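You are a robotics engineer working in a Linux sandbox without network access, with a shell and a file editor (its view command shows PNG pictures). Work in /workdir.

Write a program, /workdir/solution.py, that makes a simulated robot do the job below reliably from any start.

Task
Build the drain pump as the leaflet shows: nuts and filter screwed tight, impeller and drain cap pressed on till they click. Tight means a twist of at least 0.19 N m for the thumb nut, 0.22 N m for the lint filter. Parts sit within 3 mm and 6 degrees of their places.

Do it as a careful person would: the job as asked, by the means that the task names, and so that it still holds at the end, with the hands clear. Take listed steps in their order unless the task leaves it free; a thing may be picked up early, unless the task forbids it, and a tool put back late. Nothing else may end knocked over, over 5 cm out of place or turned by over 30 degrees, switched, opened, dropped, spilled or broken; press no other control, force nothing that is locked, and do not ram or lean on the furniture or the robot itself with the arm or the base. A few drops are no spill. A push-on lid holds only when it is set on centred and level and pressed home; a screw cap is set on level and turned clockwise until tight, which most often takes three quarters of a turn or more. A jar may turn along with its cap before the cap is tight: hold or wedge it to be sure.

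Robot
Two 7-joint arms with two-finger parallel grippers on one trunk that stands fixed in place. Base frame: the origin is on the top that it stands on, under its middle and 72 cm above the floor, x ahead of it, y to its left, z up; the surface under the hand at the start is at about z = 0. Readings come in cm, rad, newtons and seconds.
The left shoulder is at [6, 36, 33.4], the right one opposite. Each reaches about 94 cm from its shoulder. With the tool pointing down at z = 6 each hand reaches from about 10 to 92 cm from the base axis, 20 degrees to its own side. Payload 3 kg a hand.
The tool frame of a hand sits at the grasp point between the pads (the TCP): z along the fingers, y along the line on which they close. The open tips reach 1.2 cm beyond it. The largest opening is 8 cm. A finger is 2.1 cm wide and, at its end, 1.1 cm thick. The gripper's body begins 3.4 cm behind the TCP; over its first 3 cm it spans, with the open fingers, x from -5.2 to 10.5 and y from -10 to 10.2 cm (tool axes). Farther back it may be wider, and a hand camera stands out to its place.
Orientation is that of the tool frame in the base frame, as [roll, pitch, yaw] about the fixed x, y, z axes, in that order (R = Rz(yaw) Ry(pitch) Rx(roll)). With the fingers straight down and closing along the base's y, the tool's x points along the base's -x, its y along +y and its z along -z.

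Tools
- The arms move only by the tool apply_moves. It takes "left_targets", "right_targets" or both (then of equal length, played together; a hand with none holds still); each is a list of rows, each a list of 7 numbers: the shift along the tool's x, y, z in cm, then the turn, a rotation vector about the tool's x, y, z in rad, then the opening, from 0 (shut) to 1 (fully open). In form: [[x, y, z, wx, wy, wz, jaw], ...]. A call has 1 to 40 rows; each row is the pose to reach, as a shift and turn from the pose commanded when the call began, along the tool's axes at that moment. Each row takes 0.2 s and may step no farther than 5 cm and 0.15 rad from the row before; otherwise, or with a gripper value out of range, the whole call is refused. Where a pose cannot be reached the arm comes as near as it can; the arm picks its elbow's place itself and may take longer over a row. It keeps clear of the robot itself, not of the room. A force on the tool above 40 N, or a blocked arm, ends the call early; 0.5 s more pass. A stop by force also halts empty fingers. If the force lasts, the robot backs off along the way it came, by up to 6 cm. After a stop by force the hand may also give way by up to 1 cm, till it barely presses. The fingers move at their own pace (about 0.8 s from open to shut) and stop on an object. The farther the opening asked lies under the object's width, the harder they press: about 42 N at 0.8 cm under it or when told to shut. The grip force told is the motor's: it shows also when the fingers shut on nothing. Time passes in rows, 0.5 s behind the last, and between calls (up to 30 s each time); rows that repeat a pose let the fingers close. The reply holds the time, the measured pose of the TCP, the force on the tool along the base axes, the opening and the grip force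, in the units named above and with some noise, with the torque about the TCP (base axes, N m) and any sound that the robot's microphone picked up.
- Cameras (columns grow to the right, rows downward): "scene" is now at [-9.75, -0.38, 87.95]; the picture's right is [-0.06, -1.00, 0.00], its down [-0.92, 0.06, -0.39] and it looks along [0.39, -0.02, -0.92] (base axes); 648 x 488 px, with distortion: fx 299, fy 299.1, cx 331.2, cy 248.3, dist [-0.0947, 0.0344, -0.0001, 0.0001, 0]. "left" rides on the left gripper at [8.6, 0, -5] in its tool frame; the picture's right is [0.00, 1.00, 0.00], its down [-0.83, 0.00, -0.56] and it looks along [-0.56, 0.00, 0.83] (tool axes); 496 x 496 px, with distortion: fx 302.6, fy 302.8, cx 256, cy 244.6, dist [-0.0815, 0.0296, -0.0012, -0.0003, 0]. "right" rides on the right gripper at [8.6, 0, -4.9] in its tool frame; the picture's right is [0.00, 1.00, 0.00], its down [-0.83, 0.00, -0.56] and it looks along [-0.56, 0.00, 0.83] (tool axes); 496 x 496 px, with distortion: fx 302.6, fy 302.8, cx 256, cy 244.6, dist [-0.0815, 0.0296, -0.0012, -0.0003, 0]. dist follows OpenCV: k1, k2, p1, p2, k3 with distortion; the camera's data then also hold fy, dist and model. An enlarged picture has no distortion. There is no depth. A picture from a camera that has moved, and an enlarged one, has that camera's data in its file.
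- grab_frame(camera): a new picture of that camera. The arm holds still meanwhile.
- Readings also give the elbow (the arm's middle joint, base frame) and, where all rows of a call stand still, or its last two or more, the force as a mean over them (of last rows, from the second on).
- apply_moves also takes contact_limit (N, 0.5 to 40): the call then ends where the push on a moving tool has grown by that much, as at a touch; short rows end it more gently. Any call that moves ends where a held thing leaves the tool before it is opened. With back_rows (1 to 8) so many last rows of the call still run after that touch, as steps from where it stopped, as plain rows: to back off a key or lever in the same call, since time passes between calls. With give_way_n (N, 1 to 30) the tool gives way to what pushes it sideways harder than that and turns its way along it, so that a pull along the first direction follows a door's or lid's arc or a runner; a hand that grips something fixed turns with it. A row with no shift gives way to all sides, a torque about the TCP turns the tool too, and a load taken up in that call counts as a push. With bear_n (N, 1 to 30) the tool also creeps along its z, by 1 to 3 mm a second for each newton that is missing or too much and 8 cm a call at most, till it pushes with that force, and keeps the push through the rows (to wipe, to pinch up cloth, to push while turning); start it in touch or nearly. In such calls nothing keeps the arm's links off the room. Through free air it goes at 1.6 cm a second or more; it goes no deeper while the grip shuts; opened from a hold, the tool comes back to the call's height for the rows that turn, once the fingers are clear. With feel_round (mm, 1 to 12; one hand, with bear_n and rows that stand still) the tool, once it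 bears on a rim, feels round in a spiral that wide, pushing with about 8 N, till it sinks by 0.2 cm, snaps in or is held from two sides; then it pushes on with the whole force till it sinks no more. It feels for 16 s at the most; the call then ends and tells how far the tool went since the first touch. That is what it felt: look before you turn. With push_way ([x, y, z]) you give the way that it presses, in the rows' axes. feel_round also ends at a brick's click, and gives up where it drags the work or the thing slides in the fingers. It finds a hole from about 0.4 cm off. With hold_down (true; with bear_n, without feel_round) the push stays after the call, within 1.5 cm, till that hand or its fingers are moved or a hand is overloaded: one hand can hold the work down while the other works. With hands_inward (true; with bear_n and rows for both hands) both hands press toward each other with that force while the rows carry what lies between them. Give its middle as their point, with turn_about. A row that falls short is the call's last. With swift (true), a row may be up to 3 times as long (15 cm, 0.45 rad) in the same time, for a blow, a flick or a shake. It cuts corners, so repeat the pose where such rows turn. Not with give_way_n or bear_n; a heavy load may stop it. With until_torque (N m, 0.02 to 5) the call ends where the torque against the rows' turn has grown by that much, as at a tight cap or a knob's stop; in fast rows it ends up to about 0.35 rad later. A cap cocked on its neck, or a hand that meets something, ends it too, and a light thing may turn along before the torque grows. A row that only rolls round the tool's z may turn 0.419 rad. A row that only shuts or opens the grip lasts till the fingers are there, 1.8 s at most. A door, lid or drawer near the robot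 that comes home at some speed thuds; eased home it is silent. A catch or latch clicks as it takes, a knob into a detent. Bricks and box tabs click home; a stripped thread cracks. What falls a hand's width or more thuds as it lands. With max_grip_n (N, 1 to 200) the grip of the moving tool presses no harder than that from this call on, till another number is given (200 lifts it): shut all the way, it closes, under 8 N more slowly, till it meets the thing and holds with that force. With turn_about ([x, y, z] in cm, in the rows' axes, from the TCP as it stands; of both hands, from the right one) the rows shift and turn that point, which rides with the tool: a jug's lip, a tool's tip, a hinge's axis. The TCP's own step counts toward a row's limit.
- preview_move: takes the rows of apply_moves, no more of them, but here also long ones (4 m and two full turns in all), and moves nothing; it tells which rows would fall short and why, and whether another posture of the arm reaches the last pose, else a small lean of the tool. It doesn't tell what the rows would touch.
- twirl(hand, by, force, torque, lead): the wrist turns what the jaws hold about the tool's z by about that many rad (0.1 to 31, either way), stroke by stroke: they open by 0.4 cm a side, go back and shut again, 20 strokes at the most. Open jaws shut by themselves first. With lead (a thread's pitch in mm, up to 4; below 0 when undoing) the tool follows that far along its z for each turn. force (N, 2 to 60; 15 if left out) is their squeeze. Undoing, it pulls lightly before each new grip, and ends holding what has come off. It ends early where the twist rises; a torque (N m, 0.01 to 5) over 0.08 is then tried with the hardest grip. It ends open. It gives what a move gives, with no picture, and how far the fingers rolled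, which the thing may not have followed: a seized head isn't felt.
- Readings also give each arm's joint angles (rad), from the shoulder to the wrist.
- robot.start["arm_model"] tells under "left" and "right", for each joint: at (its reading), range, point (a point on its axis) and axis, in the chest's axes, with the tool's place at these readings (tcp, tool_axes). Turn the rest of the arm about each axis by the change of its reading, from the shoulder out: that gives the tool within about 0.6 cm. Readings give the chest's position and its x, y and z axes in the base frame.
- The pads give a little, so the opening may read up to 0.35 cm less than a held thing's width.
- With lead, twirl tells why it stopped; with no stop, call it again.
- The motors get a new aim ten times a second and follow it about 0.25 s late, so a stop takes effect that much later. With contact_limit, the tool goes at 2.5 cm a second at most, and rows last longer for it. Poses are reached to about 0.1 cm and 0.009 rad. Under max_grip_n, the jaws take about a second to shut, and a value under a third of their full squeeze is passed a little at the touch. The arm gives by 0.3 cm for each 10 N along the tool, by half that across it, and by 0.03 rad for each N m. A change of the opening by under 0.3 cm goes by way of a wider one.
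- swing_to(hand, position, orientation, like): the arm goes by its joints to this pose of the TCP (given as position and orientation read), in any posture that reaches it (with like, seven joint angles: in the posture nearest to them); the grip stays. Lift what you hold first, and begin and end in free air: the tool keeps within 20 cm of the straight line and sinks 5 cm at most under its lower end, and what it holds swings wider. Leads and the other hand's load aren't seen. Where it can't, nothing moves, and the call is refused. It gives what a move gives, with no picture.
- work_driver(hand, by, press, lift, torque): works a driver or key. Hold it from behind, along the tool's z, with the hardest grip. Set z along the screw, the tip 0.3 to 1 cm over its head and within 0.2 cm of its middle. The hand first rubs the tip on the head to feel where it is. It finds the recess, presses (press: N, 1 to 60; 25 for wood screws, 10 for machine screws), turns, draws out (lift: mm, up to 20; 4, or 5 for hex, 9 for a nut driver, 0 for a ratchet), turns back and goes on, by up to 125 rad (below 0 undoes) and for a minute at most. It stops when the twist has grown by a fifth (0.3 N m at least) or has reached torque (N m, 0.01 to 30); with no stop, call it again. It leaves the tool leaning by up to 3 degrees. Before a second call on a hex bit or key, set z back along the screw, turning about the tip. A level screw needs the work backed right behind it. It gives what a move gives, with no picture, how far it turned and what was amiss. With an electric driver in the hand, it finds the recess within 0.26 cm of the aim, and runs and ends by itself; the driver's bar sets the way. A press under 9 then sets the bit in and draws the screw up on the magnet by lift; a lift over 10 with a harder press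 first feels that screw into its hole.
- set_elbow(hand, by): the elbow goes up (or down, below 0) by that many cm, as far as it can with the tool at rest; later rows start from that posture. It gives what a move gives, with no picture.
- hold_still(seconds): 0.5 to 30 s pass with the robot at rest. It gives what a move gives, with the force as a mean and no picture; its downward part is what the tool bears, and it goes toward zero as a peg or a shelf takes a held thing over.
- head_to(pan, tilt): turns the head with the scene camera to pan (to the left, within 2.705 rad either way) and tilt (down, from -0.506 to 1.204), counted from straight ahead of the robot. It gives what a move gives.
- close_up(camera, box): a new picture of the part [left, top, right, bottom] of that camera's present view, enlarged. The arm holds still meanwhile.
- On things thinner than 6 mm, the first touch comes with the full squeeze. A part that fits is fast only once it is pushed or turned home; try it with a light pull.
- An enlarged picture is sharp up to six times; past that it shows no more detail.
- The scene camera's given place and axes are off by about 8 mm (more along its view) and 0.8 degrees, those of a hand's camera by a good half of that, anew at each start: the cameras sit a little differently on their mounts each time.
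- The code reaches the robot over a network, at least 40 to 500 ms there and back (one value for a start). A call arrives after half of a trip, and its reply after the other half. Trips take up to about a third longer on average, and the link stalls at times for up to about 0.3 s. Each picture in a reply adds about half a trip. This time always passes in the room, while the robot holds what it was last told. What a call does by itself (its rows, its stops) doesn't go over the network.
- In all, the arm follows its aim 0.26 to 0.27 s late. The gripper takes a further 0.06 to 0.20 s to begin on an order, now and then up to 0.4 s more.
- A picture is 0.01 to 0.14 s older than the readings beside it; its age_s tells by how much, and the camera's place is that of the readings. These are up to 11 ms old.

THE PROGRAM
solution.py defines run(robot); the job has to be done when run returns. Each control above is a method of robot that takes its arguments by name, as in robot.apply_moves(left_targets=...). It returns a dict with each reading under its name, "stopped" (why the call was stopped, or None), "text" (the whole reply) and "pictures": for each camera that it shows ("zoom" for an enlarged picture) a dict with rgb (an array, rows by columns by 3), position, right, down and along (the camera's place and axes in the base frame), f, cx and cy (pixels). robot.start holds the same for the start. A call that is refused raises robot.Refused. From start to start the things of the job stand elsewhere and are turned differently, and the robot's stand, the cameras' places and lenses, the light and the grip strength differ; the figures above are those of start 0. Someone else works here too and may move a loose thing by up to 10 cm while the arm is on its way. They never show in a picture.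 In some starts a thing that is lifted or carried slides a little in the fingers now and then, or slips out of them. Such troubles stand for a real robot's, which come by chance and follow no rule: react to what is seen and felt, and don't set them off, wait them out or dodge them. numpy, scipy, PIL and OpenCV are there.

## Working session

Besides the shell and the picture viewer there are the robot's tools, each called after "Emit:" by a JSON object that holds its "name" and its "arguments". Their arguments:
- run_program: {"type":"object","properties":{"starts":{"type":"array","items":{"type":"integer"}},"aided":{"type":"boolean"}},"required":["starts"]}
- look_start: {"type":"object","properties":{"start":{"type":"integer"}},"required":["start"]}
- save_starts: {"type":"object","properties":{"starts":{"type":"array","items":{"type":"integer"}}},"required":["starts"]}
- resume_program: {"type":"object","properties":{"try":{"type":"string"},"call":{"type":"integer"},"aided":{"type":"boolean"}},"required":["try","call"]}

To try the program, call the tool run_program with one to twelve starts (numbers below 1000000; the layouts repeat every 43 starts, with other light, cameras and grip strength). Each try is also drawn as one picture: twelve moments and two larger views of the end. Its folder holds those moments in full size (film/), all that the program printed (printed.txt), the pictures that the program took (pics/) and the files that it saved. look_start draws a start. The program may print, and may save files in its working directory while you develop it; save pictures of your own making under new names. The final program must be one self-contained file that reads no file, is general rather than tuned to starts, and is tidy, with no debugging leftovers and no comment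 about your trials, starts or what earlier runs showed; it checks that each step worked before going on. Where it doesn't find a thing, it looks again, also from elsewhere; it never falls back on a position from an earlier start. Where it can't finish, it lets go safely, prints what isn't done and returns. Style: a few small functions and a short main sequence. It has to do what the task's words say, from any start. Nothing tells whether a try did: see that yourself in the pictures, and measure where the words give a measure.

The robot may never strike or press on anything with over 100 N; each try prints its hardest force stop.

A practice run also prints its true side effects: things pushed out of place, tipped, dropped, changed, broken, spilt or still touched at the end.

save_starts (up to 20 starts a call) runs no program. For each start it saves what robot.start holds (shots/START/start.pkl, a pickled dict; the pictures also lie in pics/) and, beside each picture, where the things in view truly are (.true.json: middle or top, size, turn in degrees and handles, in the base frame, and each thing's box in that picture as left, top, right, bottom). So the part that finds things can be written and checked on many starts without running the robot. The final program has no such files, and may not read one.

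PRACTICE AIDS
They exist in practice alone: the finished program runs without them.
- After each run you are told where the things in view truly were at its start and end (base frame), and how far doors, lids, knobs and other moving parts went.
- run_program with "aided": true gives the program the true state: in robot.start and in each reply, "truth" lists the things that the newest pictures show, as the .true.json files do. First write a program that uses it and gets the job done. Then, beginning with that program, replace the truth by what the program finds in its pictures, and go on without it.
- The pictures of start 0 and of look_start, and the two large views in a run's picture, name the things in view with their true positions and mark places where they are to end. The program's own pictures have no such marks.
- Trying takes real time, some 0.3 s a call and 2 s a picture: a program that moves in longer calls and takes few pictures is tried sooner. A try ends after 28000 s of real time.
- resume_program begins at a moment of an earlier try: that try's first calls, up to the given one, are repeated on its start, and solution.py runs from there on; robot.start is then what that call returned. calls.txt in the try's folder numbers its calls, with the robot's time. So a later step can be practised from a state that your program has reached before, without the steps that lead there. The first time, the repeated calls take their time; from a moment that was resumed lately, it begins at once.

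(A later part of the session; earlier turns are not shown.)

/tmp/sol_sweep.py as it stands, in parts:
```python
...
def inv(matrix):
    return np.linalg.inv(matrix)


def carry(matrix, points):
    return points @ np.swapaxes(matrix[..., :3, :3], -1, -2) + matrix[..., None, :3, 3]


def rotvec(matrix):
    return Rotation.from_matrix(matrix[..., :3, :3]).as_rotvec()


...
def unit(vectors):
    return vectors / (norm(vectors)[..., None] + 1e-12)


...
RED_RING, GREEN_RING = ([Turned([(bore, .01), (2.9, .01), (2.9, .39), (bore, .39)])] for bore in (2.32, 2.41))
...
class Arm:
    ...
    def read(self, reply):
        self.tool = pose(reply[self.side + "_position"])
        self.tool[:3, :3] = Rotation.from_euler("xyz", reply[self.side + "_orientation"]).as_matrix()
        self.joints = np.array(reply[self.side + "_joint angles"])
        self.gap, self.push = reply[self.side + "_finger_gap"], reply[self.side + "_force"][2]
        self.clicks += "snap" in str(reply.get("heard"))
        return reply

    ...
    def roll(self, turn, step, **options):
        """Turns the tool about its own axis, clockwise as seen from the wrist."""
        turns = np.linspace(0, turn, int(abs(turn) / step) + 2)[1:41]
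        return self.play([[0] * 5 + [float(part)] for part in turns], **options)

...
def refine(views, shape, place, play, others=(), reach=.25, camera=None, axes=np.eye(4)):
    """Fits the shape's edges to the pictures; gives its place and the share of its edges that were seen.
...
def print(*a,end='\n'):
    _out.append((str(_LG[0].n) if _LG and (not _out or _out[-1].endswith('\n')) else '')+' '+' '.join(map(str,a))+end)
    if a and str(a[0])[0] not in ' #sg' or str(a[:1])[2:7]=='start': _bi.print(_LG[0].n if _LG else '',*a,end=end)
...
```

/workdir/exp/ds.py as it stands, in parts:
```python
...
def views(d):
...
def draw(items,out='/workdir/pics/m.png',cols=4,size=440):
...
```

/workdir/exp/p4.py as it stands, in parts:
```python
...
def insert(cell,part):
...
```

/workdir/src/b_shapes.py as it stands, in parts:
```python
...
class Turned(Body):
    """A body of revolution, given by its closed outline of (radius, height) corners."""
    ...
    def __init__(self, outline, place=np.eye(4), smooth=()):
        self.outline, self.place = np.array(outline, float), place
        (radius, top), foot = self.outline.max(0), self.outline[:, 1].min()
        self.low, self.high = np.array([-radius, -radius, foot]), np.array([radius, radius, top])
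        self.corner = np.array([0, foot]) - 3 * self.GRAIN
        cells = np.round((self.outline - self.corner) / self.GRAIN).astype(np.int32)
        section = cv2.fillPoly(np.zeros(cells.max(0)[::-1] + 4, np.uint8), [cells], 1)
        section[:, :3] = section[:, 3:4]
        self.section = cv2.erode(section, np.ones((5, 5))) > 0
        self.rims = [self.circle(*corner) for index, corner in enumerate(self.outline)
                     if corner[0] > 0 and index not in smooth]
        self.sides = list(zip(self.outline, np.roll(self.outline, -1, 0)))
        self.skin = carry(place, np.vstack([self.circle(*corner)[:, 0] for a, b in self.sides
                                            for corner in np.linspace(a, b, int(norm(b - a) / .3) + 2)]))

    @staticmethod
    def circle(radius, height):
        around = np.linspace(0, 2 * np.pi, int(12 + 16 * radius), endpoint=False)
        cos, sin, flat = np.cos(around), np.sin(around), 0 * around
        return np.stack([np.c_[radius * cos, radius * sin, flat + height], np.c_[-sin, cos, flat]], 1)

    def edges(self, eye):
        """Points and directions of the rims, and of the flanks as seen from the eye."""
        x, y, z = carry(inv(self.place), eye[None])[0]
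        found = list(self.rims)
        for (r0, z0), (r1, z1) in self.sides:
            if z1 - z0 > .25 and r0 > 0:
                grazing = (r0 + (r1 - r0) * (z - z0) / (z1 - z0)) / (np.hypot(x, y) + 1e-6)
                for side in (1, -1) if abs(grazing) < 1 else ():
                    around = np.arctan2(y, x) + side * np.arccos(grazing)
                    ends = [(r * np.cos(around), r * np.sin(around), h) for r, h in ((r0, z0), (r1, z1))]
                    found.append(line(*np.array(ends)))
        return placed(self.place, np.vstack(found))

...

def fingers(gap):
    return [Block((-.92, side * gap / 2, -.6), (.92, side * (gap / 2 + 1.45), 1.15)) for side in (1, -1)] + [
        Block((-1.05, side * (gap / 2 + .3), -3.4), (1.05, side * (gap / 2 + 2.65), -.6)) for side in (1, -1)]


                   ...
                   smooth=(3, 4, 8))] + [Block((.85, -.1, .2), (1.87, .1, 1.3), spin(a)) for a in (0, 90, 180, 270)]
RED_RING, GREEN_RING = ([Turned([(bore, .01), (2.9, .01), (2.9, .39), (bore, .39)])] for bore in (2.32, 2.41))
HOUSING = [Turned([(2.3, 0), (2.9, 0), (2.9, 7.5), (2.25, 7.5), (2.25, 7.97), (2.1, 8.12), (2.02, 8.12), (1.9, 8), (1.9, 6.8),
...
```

View /workdir/pics/m.png

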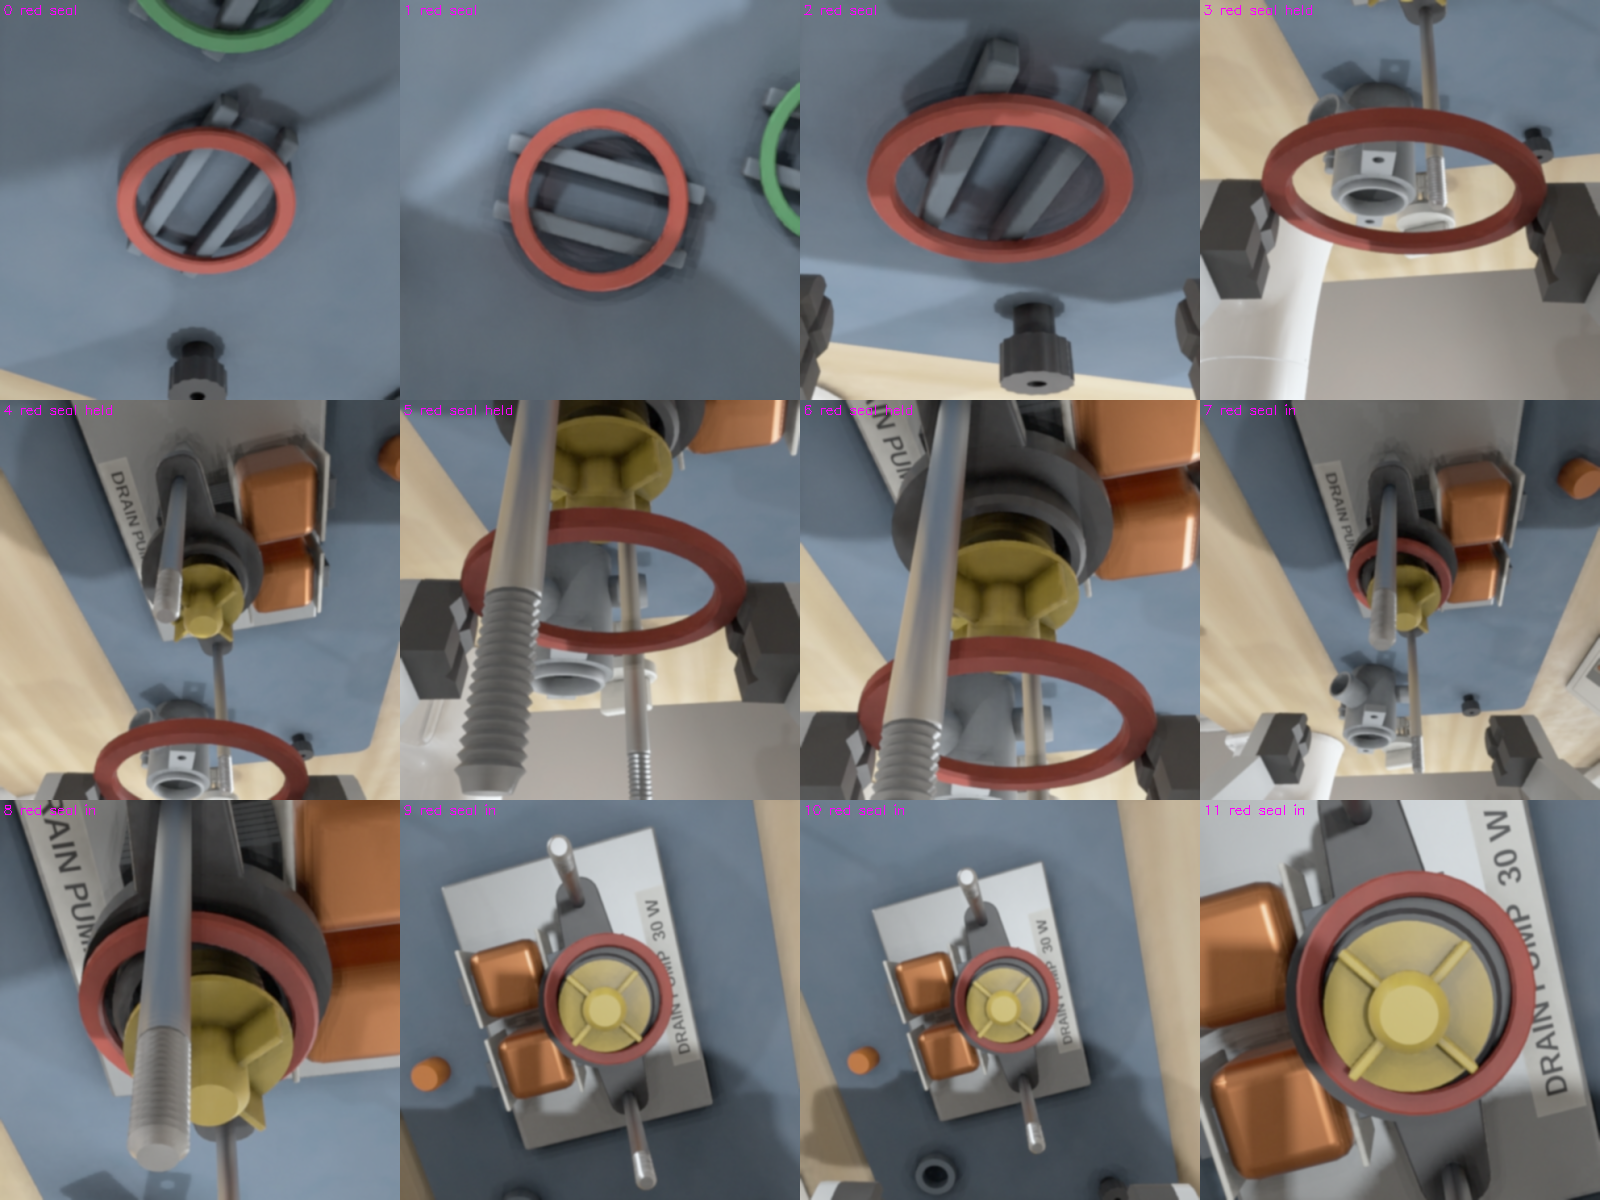

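```bash
cd /workdir && cat > exp/v1.py <<'E'
import sys; sys.path.insert(0,'/workdir/exp')
from ds import *
import ds
cams,V=ds.views('/workdir/runs/029_start2')
W=[v for v in V if v.name and 'red' in v.name]
v=W[3]; ih=v.state['in_hand']
print(ih)
P=v.tool@ih
p2,s=refine([v],RED_RING,P,[.3,.1,.3,.03,.15,0],axes=v.tool); print(s,(inv(v.tool)@p2)[:3,3])
items=[(v,[],''),(v,[(RED_RING,P)],'pick pose')]
ds.draw(items,cols=2,size=900)
E
OMP_NUM_THREADS=1 python3 exp/v1.py | head -20
```

```text
[[ 0.92  0.34 -0.19  0.5 ]
 [ 0.35 -0.94  0.01 -0.  ]
 [-0.18 -0.07 -0.98  1.13]
 [ 0.    0.    0.    1.  ]]
0.4265817936828883 [0.44 0.01 1.13]
```

View /workdir/pics/m.png

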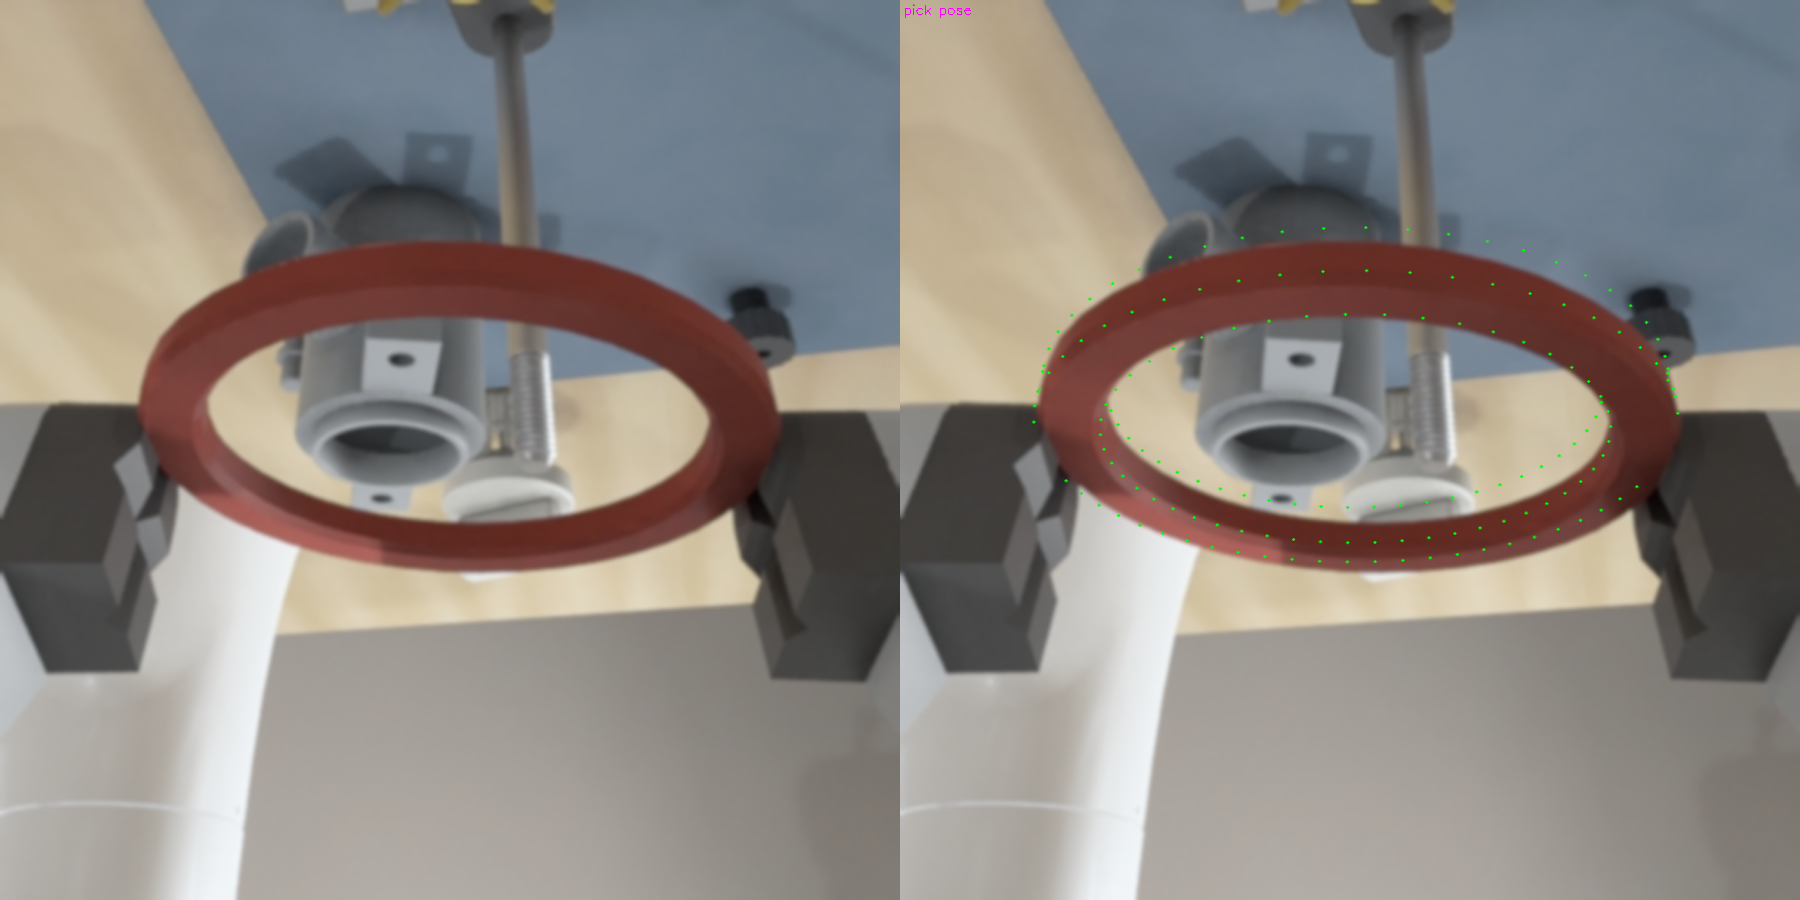

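```bash
cd /workdir && cat exp/fitdim.py; for s in 1 6 7 11; do echo == $s; grep -v noted runs/029_start$s/out.txt | cut -c1-150 | head -75; done
```

```text
exec(open('/workdir/exp/ds.py').read())
def fitdim(make,p0,groups,iters=6,reach=.12,sig=.15):
    """groups: [(views,place,play,others)]; fits shape params and places jointly"""
    p=np.array(p0,float); P=[g[1] for g in groups]; ch=np.zeros((len(groups),6))
    circ=Turned.circle
    Turned.circle=staticmethod(lambda r,h:(lambda a:np.stack([np.c_[r*np.cos(a),r*np.sin(a),0*a+h],np.c_[-np.sin(a),np.cos(a),0*a]],1))(np.linspace(0,2*np.pi,60,endpoint=False)))
    global line; l0=line
    line=lambda s,e: np.stack([s+(e-s)*((np.arange(10)+.5)/10)[:,None],np.tile(unit(e-s),(10,1))],1)
    pl=lambda i,c: pose(P[i][:3,3]+c[:3],c[3:])@pose(-P[i][:3,3])@P[i]
    for it in range(iters):
        sh=make(*p); obs=[]
        for i,(W,_,play,others) in enumerate(groups):
            for v in W:
                place=pl(i,ch[i]); eye=carry(inv(place),v.place[:3,3][None])[0]; allp=np.vstack([b.edges(eye) for b in sh])[:,0]
                pts,px,n=v.outline(sh,place,others); idx=np.array([norm(allp-q).argmin() for q in pts])
                sc=v.f/norm(eye); off,st=v.steps(px,n,max(1.5,reach*.7**it*sc)); obs.append((i,v,eye,idx,px+n*off[:,None],n,sc,np.clip((st-1)/4,0,1)))
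        def res(x):
            sh=make(*x[:len(p)]); c=x[len(p):].reshape(-1,6); out=[(x[:len(p)]-p0)/sig]
            for i,v,eye,idx,t,n,sc,w in obs: out.append(w*((v.pixels(carry(pl(i,c[i]),np.vstack([b.edges(eye) for b in sh])[idx,0]))-t)*n).sum(1)/(.01*sc+.3))
            return np.concatenate(out+[(c/(np.array([g[2] for g in groups])+1e-5)).ravel()])
        x=np.r_[p,ch.ravel()]
        for _ in range(2):
            r=res(x); J=np.array([res(x+1e-5*e)-r for e in np.eye(len(x))]).T*1e5; w=1/(1+r**2); w[:len(p)]=1; w[-ch.size:]=1
            x=x-np.linalg.solve(J.T@(J*w[:,None]),J.T@(w*r))
        p,ch=x[:len(p)],x[len(p):].reshape(-1,6)
    Turned.circle=staticmethod(circ); line=l0
    return p,[pl(i,c) for i,c in enumerate(ch)]
== 1
13    survey 0.71
25    calib right 0.61 [30.46 11.95  1.  ] -0.07
41    calib left 0.70 [30.61 11.97  1.03] -0.60
41 # 41 red seal t 77.9
45    far 0.73 [33.61 33.48  2.02] 0
49    near 0.66 0.66 [33.61 33.49  2.02] 0 left final 10
52    gap 5.6 5.8
53 # 53 red seal held t 121.6
58    held? 0.54 0.54
58    held 0.54 [-0.   -0.11 -0.21] [-0.72  0.77 -0.  ]
59    motor 0.68 [0.01 0.02 0.  ] -0.57  
61    held 0.56 [-0.05 -0.02  0.11] [-0.33 -0.41  0.  ]
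62    motor 0.66 [ 0.01  0.01 -0.  ] -0.56  
69    down 2.72 [0.17 0.04 8.91] t0.1
69 # 69 red seal in t 146.9
73    motor 0.68 [0. 0. 0.] -0.60  sits 0.69 [0.05 0.   6.19] t1.6
73    RESULT red seal True -0.006356140328851012
73 # 73 housing t 149.7
77    far 0.63 [38.08 -4.03  5.1 ] 0
79    near 0.68 0.71 [38.08 -4.02  5.11] 0 left final 89
86    gap 5.74 5.8
87 # 87 housing held t 188.1
91    held 0.66 [ 0.03  0.07 -0.04] [-0.09 -0.23 -0.11]
92    motor 0.64 [-0.02  0.   -0.  ] -0.55  
94    held 0.65 [ 0.03  0.02 -0.01] [-0.02  0.    0.04]
95    motor 0.58 [-0.02  0.01 -0.  ] -0.58  
101    down 0.04 [-0.04  0.03  6.64] t0.4
101 # 101 housing in t 210.2
105    motor 0.71 [-0.02  0.    0.  ] -0.55  sits 0.70 [-0.06  0.01  6.65] t0.1
105    RESULT housing True 0.04841449731137892
105 # 105 green seal t 213.1
109    far 0.65 [41.   36.95  2.02] 0
112    near 0.66 0.62 [41.   36.96  2.03] 0 left final 160
116    gap 5.6 5.8
117 # 117 green seal held t 234.5
121    held? 0.49 0.54
121    held 0.49 [ 0.01  0.03 -0.09] [ 0.86 -0.69 -0.  ]
122    motor 0.60 [-0.06  0.01  0.01] -0.65  guide 0.64 [-0.   0.   6.6] 
124    held? 0.54 0.54
124    held 0.54 [ 0.07  0.04 -0.17] [-0.03  0.61  0.  ]
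125    motor 0.55 [-0.06  0.    0.01] -0.73  guide 0.61 [-0.    0.    6.61] 
129    down 0.33 [-0.03 -0.08 14.45] t0.2
130    felt 0.19 [-0.04  0.08 14.31] t0.9 it sank and bears again, or is held from two sides
131    down 0.22 [ 0.01 -0.   14.34] t0.4
132    felt 0.18 [ 0.02 -0.31 14.3 ] t0.7 
137    held 0.56 [ 0.28  0.01 -0.05] [-0.38  1.56  0.  ]
138    motor 0.24 [-0.05  0.04 -0.  ] -0.47  guide 0.21 [0.02 0.07 6.6 ] 
138 Trying again: the pump is not where it was
142    set up [37.82 -3.88  1.62] 1 -0.03
148    refind 0.39 [30.63 11.92  1.03] -0.41
148    refind 0.39 [30.63 11.93  1.03] -0.41
151    refind 0.42 [30.8  11.84  1.03] -3.30
151    refind 0.43 [30.8  11.84  1.03] -3.30
154    refind 0.46 [30.58 11.93  1.03] -0.48
154    refind 0.47 [30.59 11.93  1.03] -0.45
154 Trying again: the motor is not to be seen
159    refind 0.35 [30.78 12.01  1.03] -1.40
159    refind 0.35 [30.78 12.01  1.03] -1.39
162    refind 0.44 [30.82 11.85  1.03] -3.30
162    refind 0.44 [30.82 11.85  1.03] -3.29
165    refind 0.46 [30.59 11.93  1.03] -0.54
165    refind 0.46 [30.59 11.93  1.03] -0.56
165 Trying again: the motor is not to be seen
170    refind 0.38 [30.65 11.94  1.03] -0.48
170    refind 0.38 [30.66 11.95  1.03] -0.51
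173    refind 0.41 [30.84 11.85  1.03] -3.39
173    refind 0.41 [30.84 11.86  1.03] -3.41
176    refind 0.46 [30.6  11.93  1.03] -0.54
176    refind 0.46 [30.61 11.93  1.03] -0.52
176 Trying again: the motor is not to be seen
181    refind 0.36 [30.81 12.06  1.03] -2.22
181    refind 0.36 [30.81 12.06  1.03] -2.18
184    refind 0.40 [30.83 11.88  1.03] -3.38
184    refind 0.40 [30.83 11.87  1.03] -3.38
187    refind 0.46 [30.62 11.93  1.03] -0.45
== 6
13    survey 0.73
25    calib left 0.57 [30.54 -2.84  0.96] 0.24
40    calib right 0.66 [30.53 -2.99  0.99] -0.06
40 # 40 red seal t 70.6
43    far 0.67 [33.51 18.5   2.01] 0
47    near 0.61 0.67 [33.52 18.5   2.01] 0 right final -30
51    gap 5.69 5.8
52 # 52 red seal held t 108.9
56    held? 0.49 0.51
56    held 0.49 [-0.02  0.04 -0.07] [ 0.82 -1.18  0.  ]
57    motor 0.65 [-0.01  0.    0.  ] -0.07  
59    held? 0.47 0.47
59    held 0.47 [-0.03 -0.03 -0.04] [ 0.09  0.   -0.  ]
60    motor 0.62 [-0.01  0.02  0.01] -0.10  
67    down 2.84 [-0.11  0.02  9.05] t0.2
67 # 67 red seal in t 127.9
71    motor 0.66 [0.   0.01 0.  ] -0.06  sits 0.71 [-0.07 -0.09  6.21] t0.3
71    RESULT red seal True 0.014443223977068875
71 # 71 housing t 130.3
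75    far 0.63 [ 38.02 -18.99   5.06] 0
78    near 0.36 0.06 [ 38.03 -18.99   5.06] 0 right final -90
78 Trying again: the housing is not where it was just seen
84    refind 0.69 [30.49 -2.97  1.  ] 0.02
95    far 0.15 [ 36.61 -20.37   5.97] 86
98    far 0.10 [ 37.32 -21.65   5.82] 19
105    candidate 0.60 [ 30.59 -17.2    5.05] 0
110    far 0.58 [ 30.63 -16.98   5.05] 0
113    far 0.58 [ 30.63 -16.98   5.05] 0
117    near 0.57 0.61 [ 30.62 -16.99   5.06] 0 left cross 120
121    gap 5.73 5.8
124    set up [ 35.87 -22.01   5.11] 0 -0.04
130    far 0.32 [ 35.71 -21.54   4.94] 178
133    far 0.31 [ 35.92 -21.92   4.72] 179
140    candidate 0.63 [ 35.94 -22.2    5.05] 0
147    far 0.59 [ 35.93 -21.93   5.05] 0
150    far 0.55 [ 35.94 -21.93   5.05] 0
153    near 0.56 0.61 [ 35.93 -21.93   5.06] 0 left final 99
157    gap 5.76 5.8
158 # 158 housing held t 394.5
162    held 0.56 [-0.    0.01 -0.02] [ 0.35 -0.01  0.02]
163    motor 0.54 [0.04 0.13 0.  ] 0.05  
165    held? 0.55 0.55
165    held 0.55 [-0.01 -0.01 -0.02] [-0.    0.05  0.04]
166    motor 0.52 [0.04 0.12 0.  ] 0.11  
173    down -0.00 [0.07 0.08 6.6 ] t0.1
173 # 173 housing in t 414.5
177    motor 0.61 [0.02 0.12 0.  ] 0.05  sits 0.61 [0.05 0.01 6.63] t0.3
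182    motor 0.51 [ 0.01 -0.01 -0.  ] 0.14  sits 0.56 [ 0.06 -0.02  6.61] t0.1
182    RESULT housing True 0.01319466257302171
182 # 182 green seal t 423.5
185    far 0.63 [40.96 22.14  2.03] 0
188    near 0.66 0.70 [40.96 22.12  2.02] 0 left final -10
191    gap 5.55 5.8
192 # 192 green seal held t 437.8
196    held? 0.36 0.47
196    held 0.47 [ 0.37 -0.04 -0.32] [ 1.89  0.04 -0.  ]
197    motor 0.54 [ 0.03 -0.   -0.  ] 0.12  guide 0.58 [ 0.01 -0.    6.6 ] 
199    held? 0.50 0.50
199    held 0.50 [-0.03  0.04  0.02] [ 0.39 -0.1  -0.  ]
200    motor 0.45 [ 0.05 -0.01  0.01] 0.14  guide 0.52 [ 0.01 -0.01  6.6 ] 
203    down 0.69 [ 0.07 -0.03 14.8 ] t0.2
204    felt 0.31 [-0.13  0.25 14.42] t0.8 it sank and bears again, or is held from two sides
205    down 0.27 [-0.09  0.21 14.38] t0.6
206    felt 0.25 [ 0.01  0.25 14.36] t1.1 
211    held? 0.46 0.46
211    held 0.46 [-0.06 -0.01  0.03] [ 0.24  0.13 -0.  ]
212    motor 0.55 [ 0.02 -0.02  0.  ] 0.19  guide 0.58 [ 0.   -0.01  6.6 ] 
214    held? 0.47 0.47
214    held 0.47 [-0.01  0.   -0.01] [ 0.09 -0.09  0.  ]
215    motor 0.51 [ 0.03 -0.03  0.  ] 0.24  guide 0.56 [ 0.  -0.   6.6] 
222    down 0.55 [ 0.06 -0.01 14.65] t0.1
223    felt 0.29 [ 0.11  0.38 14.39] t0.4 it sank and bears again, or is held from two sides
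224    down 0.27 [ 0.08  0.33 14.37] t0.3
225    felt 0.30 [-0.15  0.1  14.4 ] t0.5 
230    held? 0.43 0.43
== 7
13    survey 0.77
25    calib left 0.64 [25.58 -2.96  0.99] -0.09
40    calib right 0.63 [25.48 -3.05  0.98] 0.00
40 # 40 red seal t 67.9
43    far 0.68 [28.48 18.46  1.97] 0
47    near 0.68 0.64 [28.48 18.46  1.97] 0 right final -30
50    gap 5.71 5.8
51 # 51 red seal held t 99.2
55    held? 0.42 0.48
55    held 0.42 [ 0.03  0.06 -0.15] [-0.93  1.49  0.  ]
56    motor 0.65 [-0.02  0.03 -0.  ] 0.01  
58    held? 0.43 0.43
58    held 0.43 [ 0.   -0.06 -0.06] [-0.71  0.11  0.  ]
59    motor 0.58 [-0.    0.03  0.  ] -0.10  
63    down 3.18 [-0.01  0.13  9.38] t0.1
64    felt 2.71 [-0.73  0.95  8.91] t1.3 
64 # 64 red seal in t 126.8
69    motor 0.54 [0.01 0.02 0.  ] 0.00  sits 0.30 [-0.08 -0.01  7.21] t0.6
75    motor 0.52 [ 0.   -0.02  0.01] 0.02  sits 0.32 [-0.07  0.04  6.55] t1.5
75    RESULT red seal True None
75 Trying again: the red seal is not in its place
80    refind 0.58 [25.47 -3.13  0.99] -0.02
158 Cannot look there: the left arm is hemmed in
215 Not done: the red seal is nowhere to be seen
218 calls 218 clock 377.4 real 633 cpu 56
== 11
13    survey 0.72
25    calib right 0.63 [30.46  2.07  0.99] 0.29
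40    calib left 0.59 [30.56  1.98  0.99] 0.07
40 # 40 red seal t 68.1
44    far 0.62 [33.59 23.43  2.01] 0
47    far 0.53 [33.58 23.44  2.  ] 0
51    near 0.51 0.62 [33.59 23.45  2.  ] 0 left final 10
56    gap 5.59 5.8
57 # 57 red seal held t 100.7
61    held? 0.51 0.51
61    held 0.51 [-0.06  0.05 -0.05] [-1.26 -0.46  0.  ]
62    motor 0.50 [ 0.02  0.   -0.  ] 0.05  
64    held? 0.47 0.49
64    held 0.47 [-0.13  0.04  0.01] [-0.49 -0.75  0.  ]
65    motor 0.59 [ 0.01  0.   -0.01] -0.01  
68    down 2.90 [ 0.11 -0.03  9.1 ] t0.2
68 # 68 red seal in t 117.0
72    motor 0.52 [ 0.02 -0.02 -0.  ] -0.09  sits 0.48 [ 0.02 -0.03  6.6 ] t2.8
78    motor 0.57 [ 0.   -0.01 -0.  ] 0.01  sits 0.66 [ 0.01 -0.1   6.52] t2.3
78    RESULT red seal True 0.32245503867742453
78 # 78 housing t 127.7
81    far 0.61 [ 36.48 -18.44   5.03] 0
84    far 0.55 [ 36.49 -18.42   5.02] 0
87    near 0.57 0.64 [ 36.48 -18.43   5.03] 0 left final -28
92    gap 5.75 5.8
93 # 93 housing held t 179.1
97    held 0.57 [-0.14  0.11  0.02] [-0.1  -0.19 -0.07]
98    motor 0.44 [-0.    0.03 -0.  ] 0.08  
100    held 0.57 [-0.09 -0.02  0.01] [-0.09  0.05  0.06]
101    motor 0.44 [-0.    0.02 -0.  ] 0.05  
106    down 0.66 [-0.07 -0.01  7.26] t0.2
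107    felt -0.02 [-0.06  0.15  6.58] t0.1 it sank and bears again, or is held from two sides
107 # 107 housing in t 203.8
111    motor 0.71 [-0.03  0.05  0.  ] 0.07  sits 0.61 [-0.05  0.05  6.6 ] t0.1
116    motor 0.50 [ 0.01 -0.01 -0.  ] 0.10  sits 0.58 [-0.06  0.06  6.59] t0.1
116    RESULT housing True -0.005174928426023406
116 # 116 green seal t 212.5
119    far 0.65 [40.91 26.98  2.01] 0
122    near 0.61 0.68 [40.9  26.97  2.01] 0 left final -170
129    gap 5.59 5.8
130 # 130 green seal held t 231.7
134    held? 0.38 0.44
134    held 0.38 [0.   0.07 0.01] [-0.75 -1.18 -0.  ]
135    motor 0.53 [-0.04  0.11 -0.  ] 0.00  guide 0.57 [-0.01  0.    6.6 ] 
137    held? 0.40 0.43
137    held 0.40 [ 0.04  0.01 -0.06] [0.27 0.54 0.  ]
138    motor 0.51 [-0.05  0.1   0.  ] -0.06  guide 0.58 [-0.   0.   6.6] 
145    down 0.45 [-0.15  0.12 14.55] t0.1
146    felt 0.24 [-0.12  0.06 14.34] t0.9 
147    down 0.26 [-0.12  0.07 14.36] t0.6
148    felt 0.20 [-0.09  0.03 14.3 ] t1.4 
153    held? 0.38 0.44
153    held 0.38 [-0.   -0.01 -0.02] [-0.18 -0.4  -0.  ]
154    motor 0.51 [-0.01 -0.02 -0.  ] 0.06  guide 0.55 [-0.   -0.02  6.6 ] 
156    held? 0.42 0.42
156    held 0.42 [ 0.03 -0.03 -0.03] [0.   0.65 0.  ]
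157    motor 0.49 [-0.02 -0.04 -0.  ] 0.03  guide 0.57 [-0.  -0.   6.6] 
164    down 0.25 [ 0.05 -0.04 14.34] t0.4
165    felt 0.20 [ 0.08  0.   14.29] t0.7 
166    down 0.21 [ 0.09 -0.01 14.3 ] t0.5
167    felt 0.24 [ 0.1   0.24 14.33] t1.7 it sank and bears again, or is held from two sides
172    held? 0.40 0.40
172    held 0.40 [-0.04  0.01  0.04] [-0.14 -0.55  0.  ]
173    motor 0.54 [-0.01  0.01 -0.  ] 0.08  guide 0.55 [-0.   -0.02  6.6 ] 
175    held? 0.44 0.44
175    held 0.44 [ 0.05  0.01 -0.05] [ 0.13  0.6  -0.  ]
176    motor 0.51 [-0.  0.  0.] 0.05  guide 0.56 [-0.   -0.01  6.6 ] 
183    down 0.28 [ 0.06 -0.04 14.38] t0.3
184    felt 0.18 [ 0.03  0.03 14.28] t1.4 it sank and bears again, or is held from two sides
185    down 0.19 [ 0.07  0.01 14.29] t1.1
186    felt 0.23 [-0.03  0.15 14.33] t1.1 it sank and bears again, or is held from two sides
187 Trying again: the green seal does not go in
191    set up [40.02 39.89  0.45] 1 -0.04
197    refind 0.57 [30.56  1.95  0.98] 0.23
201    far 0.58 [40.07 39.82  0.19] 0
```

```bash
cd /workdir && python3 - <<'E'
import re
s=open('src/b_shapes.py').read()
old=s[s.index("        self.rims = [self.circle"):s.index("        self.skin = carry(place, np.vstack([self.circle(*corner)[:, 0]")]
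new='''        self.sides = list(zip(self.outline, np.roll(self.outline, -1, 0)))
        rims = [(index, self.circle(*corner)) for index, corner in enumerate(self.outline) if corner[0] > 0]
        self.rims = np.vstack([rim for _, rim in rims])
        corners = np.concatenate([[index] * len(rim) for index, rim in rims])
        normals = (np.roll(self.outline, -1, 0) - self.outline)[:, ::-1] * (1, -1)
        self.faces = normals[[corners - 1, corners]]
        self.sharp = ~np.isin(corners, smooth)
'''
s=s.replace(old,new)
s=s.replace('''        x, y, z = carry(inv(self.place), eye[None])[0]
        found = list(self.rims)
''','''        x, y, z = carry(inv(self.place), eye[None])[0]
        sight = (x, y, z) - self.rims[:, 0]
        facing = (self.faces * np.c_[(sight[:, :2] * unit(self.rims[:, 0, :2])).sum(1), sight[:, 2]]).sum(2)
        found = [self.rims[self.sharp | (facing.prod(0) < 0)]]
''')
s=s.replace('''RED_RING, GREEN_RING = ([Turned([(bore, .01), (2.9, .01), (2.9, .39), (bore, .39)])] for bore in (2.32, 2.41))''','''RED_RING, GREEN_RING = washer(2.32, 2.9, .4), washer(2.41, 2.9, .4)''')
s=s.replace('''def fingers(gap):''','''def washer(bore, radius, height, bevel=.08):
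    return [Turned([(bore + bevel, 0), (radius - bevel, 0), (radius, bevel), (radius, height - bevel), (radius - bevel, height),
                    (bore + bevel, height), (bore, height - bevel), (bore, bevel)], smooth=range(8))]


def fingers(gap):''')
open('src/b_shapes.py','w').write(s)
E
cat > exp/v2.py <<'E'
import sys; sys.path.insert(0,'/workdir/exp')
from ds import *
import ds
data={'red':[],'green':[]}
for run in (1,2,6,7,11):
    cams,V=ds.views(f'/workdir/runs/029_start{run}')
    for name,key,shape in (('red seal held','red',RED_RING),('green seal held','green',GREEN_RING)):
        W=[v for v in V if v.name==name][:4:2]
        for v in W:
            P=v.tool@v.state['in_hand']
            p2,s=refine([v],shape,P,[.3,.1,.3,.03,.15,0],axes=v.tool)
            print(run,key,v.camera.name,'%.2f'%s,(inv(v.tool)@p2-v.state['in_hand'])[:3,3],np.degrees(rotvec(inv(v.tool)@p2@inv(v.state['in_hand']))))
            data[key].append((v,p2))
    del V
def cost(key,par):
    sh=washer(*par); r=[refine([v],sh,p,[.3,.1,.3,.03,.15,0],axes=v.tool,reach=.12) for v,p in data[key]]
    return np.mean([s for _,s in r])
for key,b in (('red',2.32),('green',2.41)):
    par=[b,2.9,.4,.08]
    for it in range(2):
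        for i,st in enumerate((.02,.02,.02,.03)):
            opts=[par[:i]+[par[i]+k*st]+par[i+1:] for k in(-2,-1,0,1,2)]
            c=[cost(key,o) for o in opts]; par=opts[int(np.argmax(c))]; print(key,np.round(par,3),np.round(c,3))
E
OMP_NUM_THREADS=1 python3 exp/v2.py
```

```text
1 red left 0.93 [-0.11 -0.14 -0.08] [-1.32  0.04 -0.  ]
1 red left 0.79 [-0.05 -0.12 -0.05] [-1.24 -0.07  0.  ]
1 green left 0.69 [ 0.07  0.05 -0.05] [ 0.86 -0.75 -0.  ]
1 green left 0.52 [ 0.04  0.04 -0.02] [1.11 1.22 0.  ]
2 red left 0.57 [-0.11 -0.03  0.05] [-0.79  0.54  0.  ]
2 red left 0.44 [-0.09 -0.01  0.05] [-0.71  0.84 -0.  ]
6 red right 0.92 [ 0.    0.01 -0.06] [ 1.81 -1.73 -0.  ]
6 red right 0.77 [-0.02 -0.02 -0.07] [ 1.74 -1.72 -0.  ]
6 green left 0.54 [ 0.07 -0.04 -0.09] [ 1.52 -0.11 -0.  ]
6 green left 0.63 [ 0.08 -0.   -0.1 ] [ 1.8  -0.07  0.  ]
7 red right 0.93 [ 0.03  0.07 -0.15] [-2.76  1.17  0.  ]
7 red right 0.71 [ 0.01 -0.   -0.11] [-2.65  1.19  0.  ]
11 red left 0.79 [-0.18  0.1   0.01] [-2.02  0.03  0.  ]
11 red left 0.66 [-0.14  0.09 -0.04] [-1.77 -0.04  0.  ]
11 green left 0.58 [-0.    0.05  0.  ] [0.63 0.03 0.  ]
11 green left 0.67 [-0.04  0.06 -0.02] [ 1.1  -0.13  0.  ]
red [2.34 2.9  0.4  0.08] [0.42 0.49 0.64 0.68 0.6 ]
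red [2.34 2.9  0.4  0.08] [0.57 0.62 0.68 0.67 0.58]
red [2.34 2.9  0.4  0.08] [0.46 0.57 0.68 0.56 0.47]
red [2.34 2.9  0.4  0.08] [0.38 0.46 0.68 0.48 0.4 ]
red [2.34 2.9  0.4  0.08] [0.49 0.64 0.68 0.6  0.52]
red [2.34 2.9  0.4  0.08] [0.57 0.62 0.68 0.67 0.58]
red [2.34 2.9  0.4  0.08] [0.46 0.57 0.68 0.56 0.47]
red [2.34 2.9  0.4  0.08] [0.38 0.46 0.68 0.48 0.4 ]
green [2.45 2.9  0.4  0.08] [0.42 0.45 0.49 0.58 0.74]
green [2.45 2.9  0.4  0.08] [0.62 0.71 0.74 0.62 0.51]
green [2.45 2.9  0.4  0.08] [0.6  0.73 0.74 0.63 0.55]
green [2.45 2.9  0.4  0.08] [0.41 0.49 0.74 0.58 0.41]
green [2.45 2.9  0.4  0.08] [0.49 0.58 0.74 0.69 0.56]
green [2.45 2.9  0.4  0.08] [0.62 0.71 0.74 0.62 0.51]
green [2.45 2.9  0.4  0.08] [0.6  0.73 0.74 0.63 0.55]
green [2.45 2.9  0.4  0.08] [0.41 0.49 0.74 0.58 0.41]
```

```bash
cd /workdir && sed -i 's/washer(2.32, 2.9, .4), washer(2.41, 2.9, .4)/washer(2.35, 2.9, .4), washer(2.45, 2.9, .4)/' src/b_shapes.py && sed -i 's/((.02,.02,.02,.03))/((.01,.01,.01,.01))/; s/(.red.,2.32),(.green.,2.41)/("red",2.35),("green",2.45)/; s/for it in range(2)/for it in range(1)/' exp/v2.py && OMP_NUM_THREADS=1 python3 exp/v2.py; for s in 14 16 5; do echo == $s; grep -v noted runs/029_start$s/out.txt | cut -c1-150 | head -40; done
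```

```text
1 red left 0.84 [-0.15 -0.14 -0.05] [-1.19  0.04 -0.  ]
1 red left 0.73 [-0.07 -0.1  -0.04] [-1.11  0.    0.  ]
1 green left 0.92 [ 0.07  0.06 -0.06] [ 0.95 -0.44  0.  ]
1 green left 0.89 [ 0.04  0.06 -0.11] [ 0.82 -0.48  0.  ]
2 red left 0.56 [-0.08 -0.02  0.02] [-0.85  0.81  0.  ]
2 red left 0.73 [-0.08  0.03 -0.05] [-2.01 -0.55 -0.  ]
6 red right 0.90 [-0.02  0.01 -0.04] [ 1.8  -1.63  0.  ]
6 red right 0.75 [-0.   -0.01 -0.08] [ 1.57 -1.48 -0.  ]
6 green left 0.91 [ 0.04 -0.03 -0.05] [ 2.4   0.12 -0.  ]
6 green left 0.86 [ 0.05 -0.01 -0.07] [ 2.38  0.02 -0.  ]
7 red right 0.91 [ 0.01  0.06 -0.14] [-2.8   1.26  0.  ]
7 red right 0.72 [ 0.01  0.01 -0.12] [-2.73  1.34  0.  ]
11 red left 0.89 [-0.21  0.11  0.03] [-2.23 -0.    0.  ]
11 red left 0.64 [-0.07  0.05 -0.09] [-1.88  0.36  0.  ]
11 green left 0.92 [-0.05  0.07  0.03] [ 1.15 -0.   -0.  ]
11 green left 0.90 [-0.05  0.06 -0.02] [ 1.26  0.09 -0.  ]
red [2.34 2.9  0.4  0.08] [0.7  0.71 0.67 0.63 0.58]
red [2.34 2.91 0.4  0.08] [0.65 0.68 0.71 0.71 0.69]
red [2.34 2.91 0.39 0.08] [0.66 0.72 0.71 0.64 0.55]
red [2.34 2.91 0.39 0.08] [0.62 0.71 0.72 0.64 0.53]
green [2.45 2.9  0.4  0.08] [0.63 0.74 0.81 0.8  0.75]
green [2.45 2.9  0.4  0.08] [0.77 0.79 0.81 0.77 0.68]
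green [2.45 2.9  0.39 0.08] [0.78 0.81 0.81 0.74 0.68]
green [2.45 2.9  0.39 0.08] [0.67 0.79 0.81 0.75 0.64]
== 14
13    survey 0.74
25    calib right 0.61 [30.58  1.98  0.97] 0.08
40    calib left 0.69 [30.65  2.06  1.01] -0.37
40 # 40 rotor t 76.7
51 Trying again: the right arm falls short
56    refind 0.65 [30.61  2.    1.01] -0.01
59 Trying again: the right arm falls short
64    refind 0.63 [30.59  2.    1.01] 0.01
67 Trying again: the right arm falls short
72    refind 0.65 [30.62  2.01  1.01] -0.02
75 Trying again: the right arm falls short
80    refind 0.64 [30.58  2.01  1.01] 0.09
83 Trying again: the right arm falls short
88    refind 0.64 [30.59  1.96  1.01] 0.05
91 Trying again: the right arm falls short
91 Not done: the rotor cannot be fitted
97 calls 97 clock 201.2 real 312 cpu 36
== 16
13    survey 0.71
25    calib right 0.64 [30.45 12.02  0.99] -0.44
41    calib left 0.66 [30.52 11.88  1.04] -0.02
41 # 41 rotor t 72.5
52    far 0.59 [22.92 18.86  4.55] 0
56    far 0.56 [22.92 18.86  4.55] 0
60    near 0.56 0.61 [22.91 18.89  4.55] 0 right final 180
63    gap 0.67 0.74
64 # 64 rotor held t 127.0
68    held 0.69 [-0.    0.06 -0.  ] [-0.44 -0.01 -0.  ]
69    motor 0.67 [-0.08  0.12 -0.  ] -0.33  
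71    held 0.67 [ 0.05  0.   -0.04] [ 0.04  0.13 -0.  ]
72    motor 0.71 [-0.08  0.12 -0.01] -0.35  
74    down 1.47 [-0.14  0.08  3.66] t0.2
74 # 74 rotor in t 144.3
78    motor 0.65 [-0.07  0.13  0.  ] -0.49  sits 0.49 [ 0.05 -0.02  2.23] t0.8
84    motor 0.60 [-0.    0.01 -0.01] -0.41  sits 0.41 [ 0.01 -0.03  2.2 ] t0.5
84    RESULT rotor True None
84 Trying again: the rotor is not in its place
88    refind 0.68 [30.46 12.    1.03] -0.34
94    candidate 0.00 [35.58 -2.06  4.54] 0
94    candidate -0.04 [20.72 10.71  3.5 ] 4
94    candidate 0.10 [17.8  -1.08  4.56] 22
94    candidate 0.00 [36.15 -3.1   1.94] 94
104    candidate 0.18 [19.75 39.    4.55] 0
104    candidate 0.05 [7.49 1.98 3.51] 0
104    candidate 0.32 [19.63 39.57  4.58] 20
104    candidate 0.20 [6.88 1.9  3.5 ] 177
109    candidate 0.07 [18.62 16.81  3.5 ] 0
109    candidate 0.06 [46.45 11.33  3.5 ] 0
109    candidate 0.46 [19.32 17.67  4.57] 19
112    far 0.38 [20.15 13.39  4.49] 178
116    far 0.23 [20.42 14.61  1.91] 100
116    candidate 0.34 [20.4   8.76  1.96] 94
120    candidate 0.20 [39.55 -0.92  4.54] 0
120    candidate 0.09 [43.51 16.67  4.54] 0
120    candidate 0.41 [38.53  0.82  4.52] 175
120    candidate 0.18 [44.96 14.36  4.5 ] 173
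123    candidate 0.34 [32.36  7.71  5.54] 0
123    candidate 0.10 [43.08 -4.8   4.54] 0
== 5
13    survey 0.76
26    calib right 0.68 [30.51  2.01  1.02] -0.21
41    calib left 0.60 [30.48  2.15  1.  ] -0.39
41 # 41 rotor t 73.3
52 Trying again: the right arm falls short
58    refind 0.68 [30.48  2.03  1.  ] -0.14
61 Trying again: the right arm falls short
66    refind 0.70 [30.49  2.03  1.  ] -0.10
69 Trying again: the right arm falls short
74    refind 0.69 [30.48  2.02  1.  ] -0.08
77 Trying again: the right arm falls short
82    refind 0.69 [30.51  2.02  1.  ] -0.12
85 Trying again: the right arm falls short
90    refind 0.70 [30.47  2.01  1.  ] -0.11
93 Trying again: the right arm falls short
93 Not done: the rotor cannot be fitted
99 calls 99 clock 175.7 real 276 cpu 34
```

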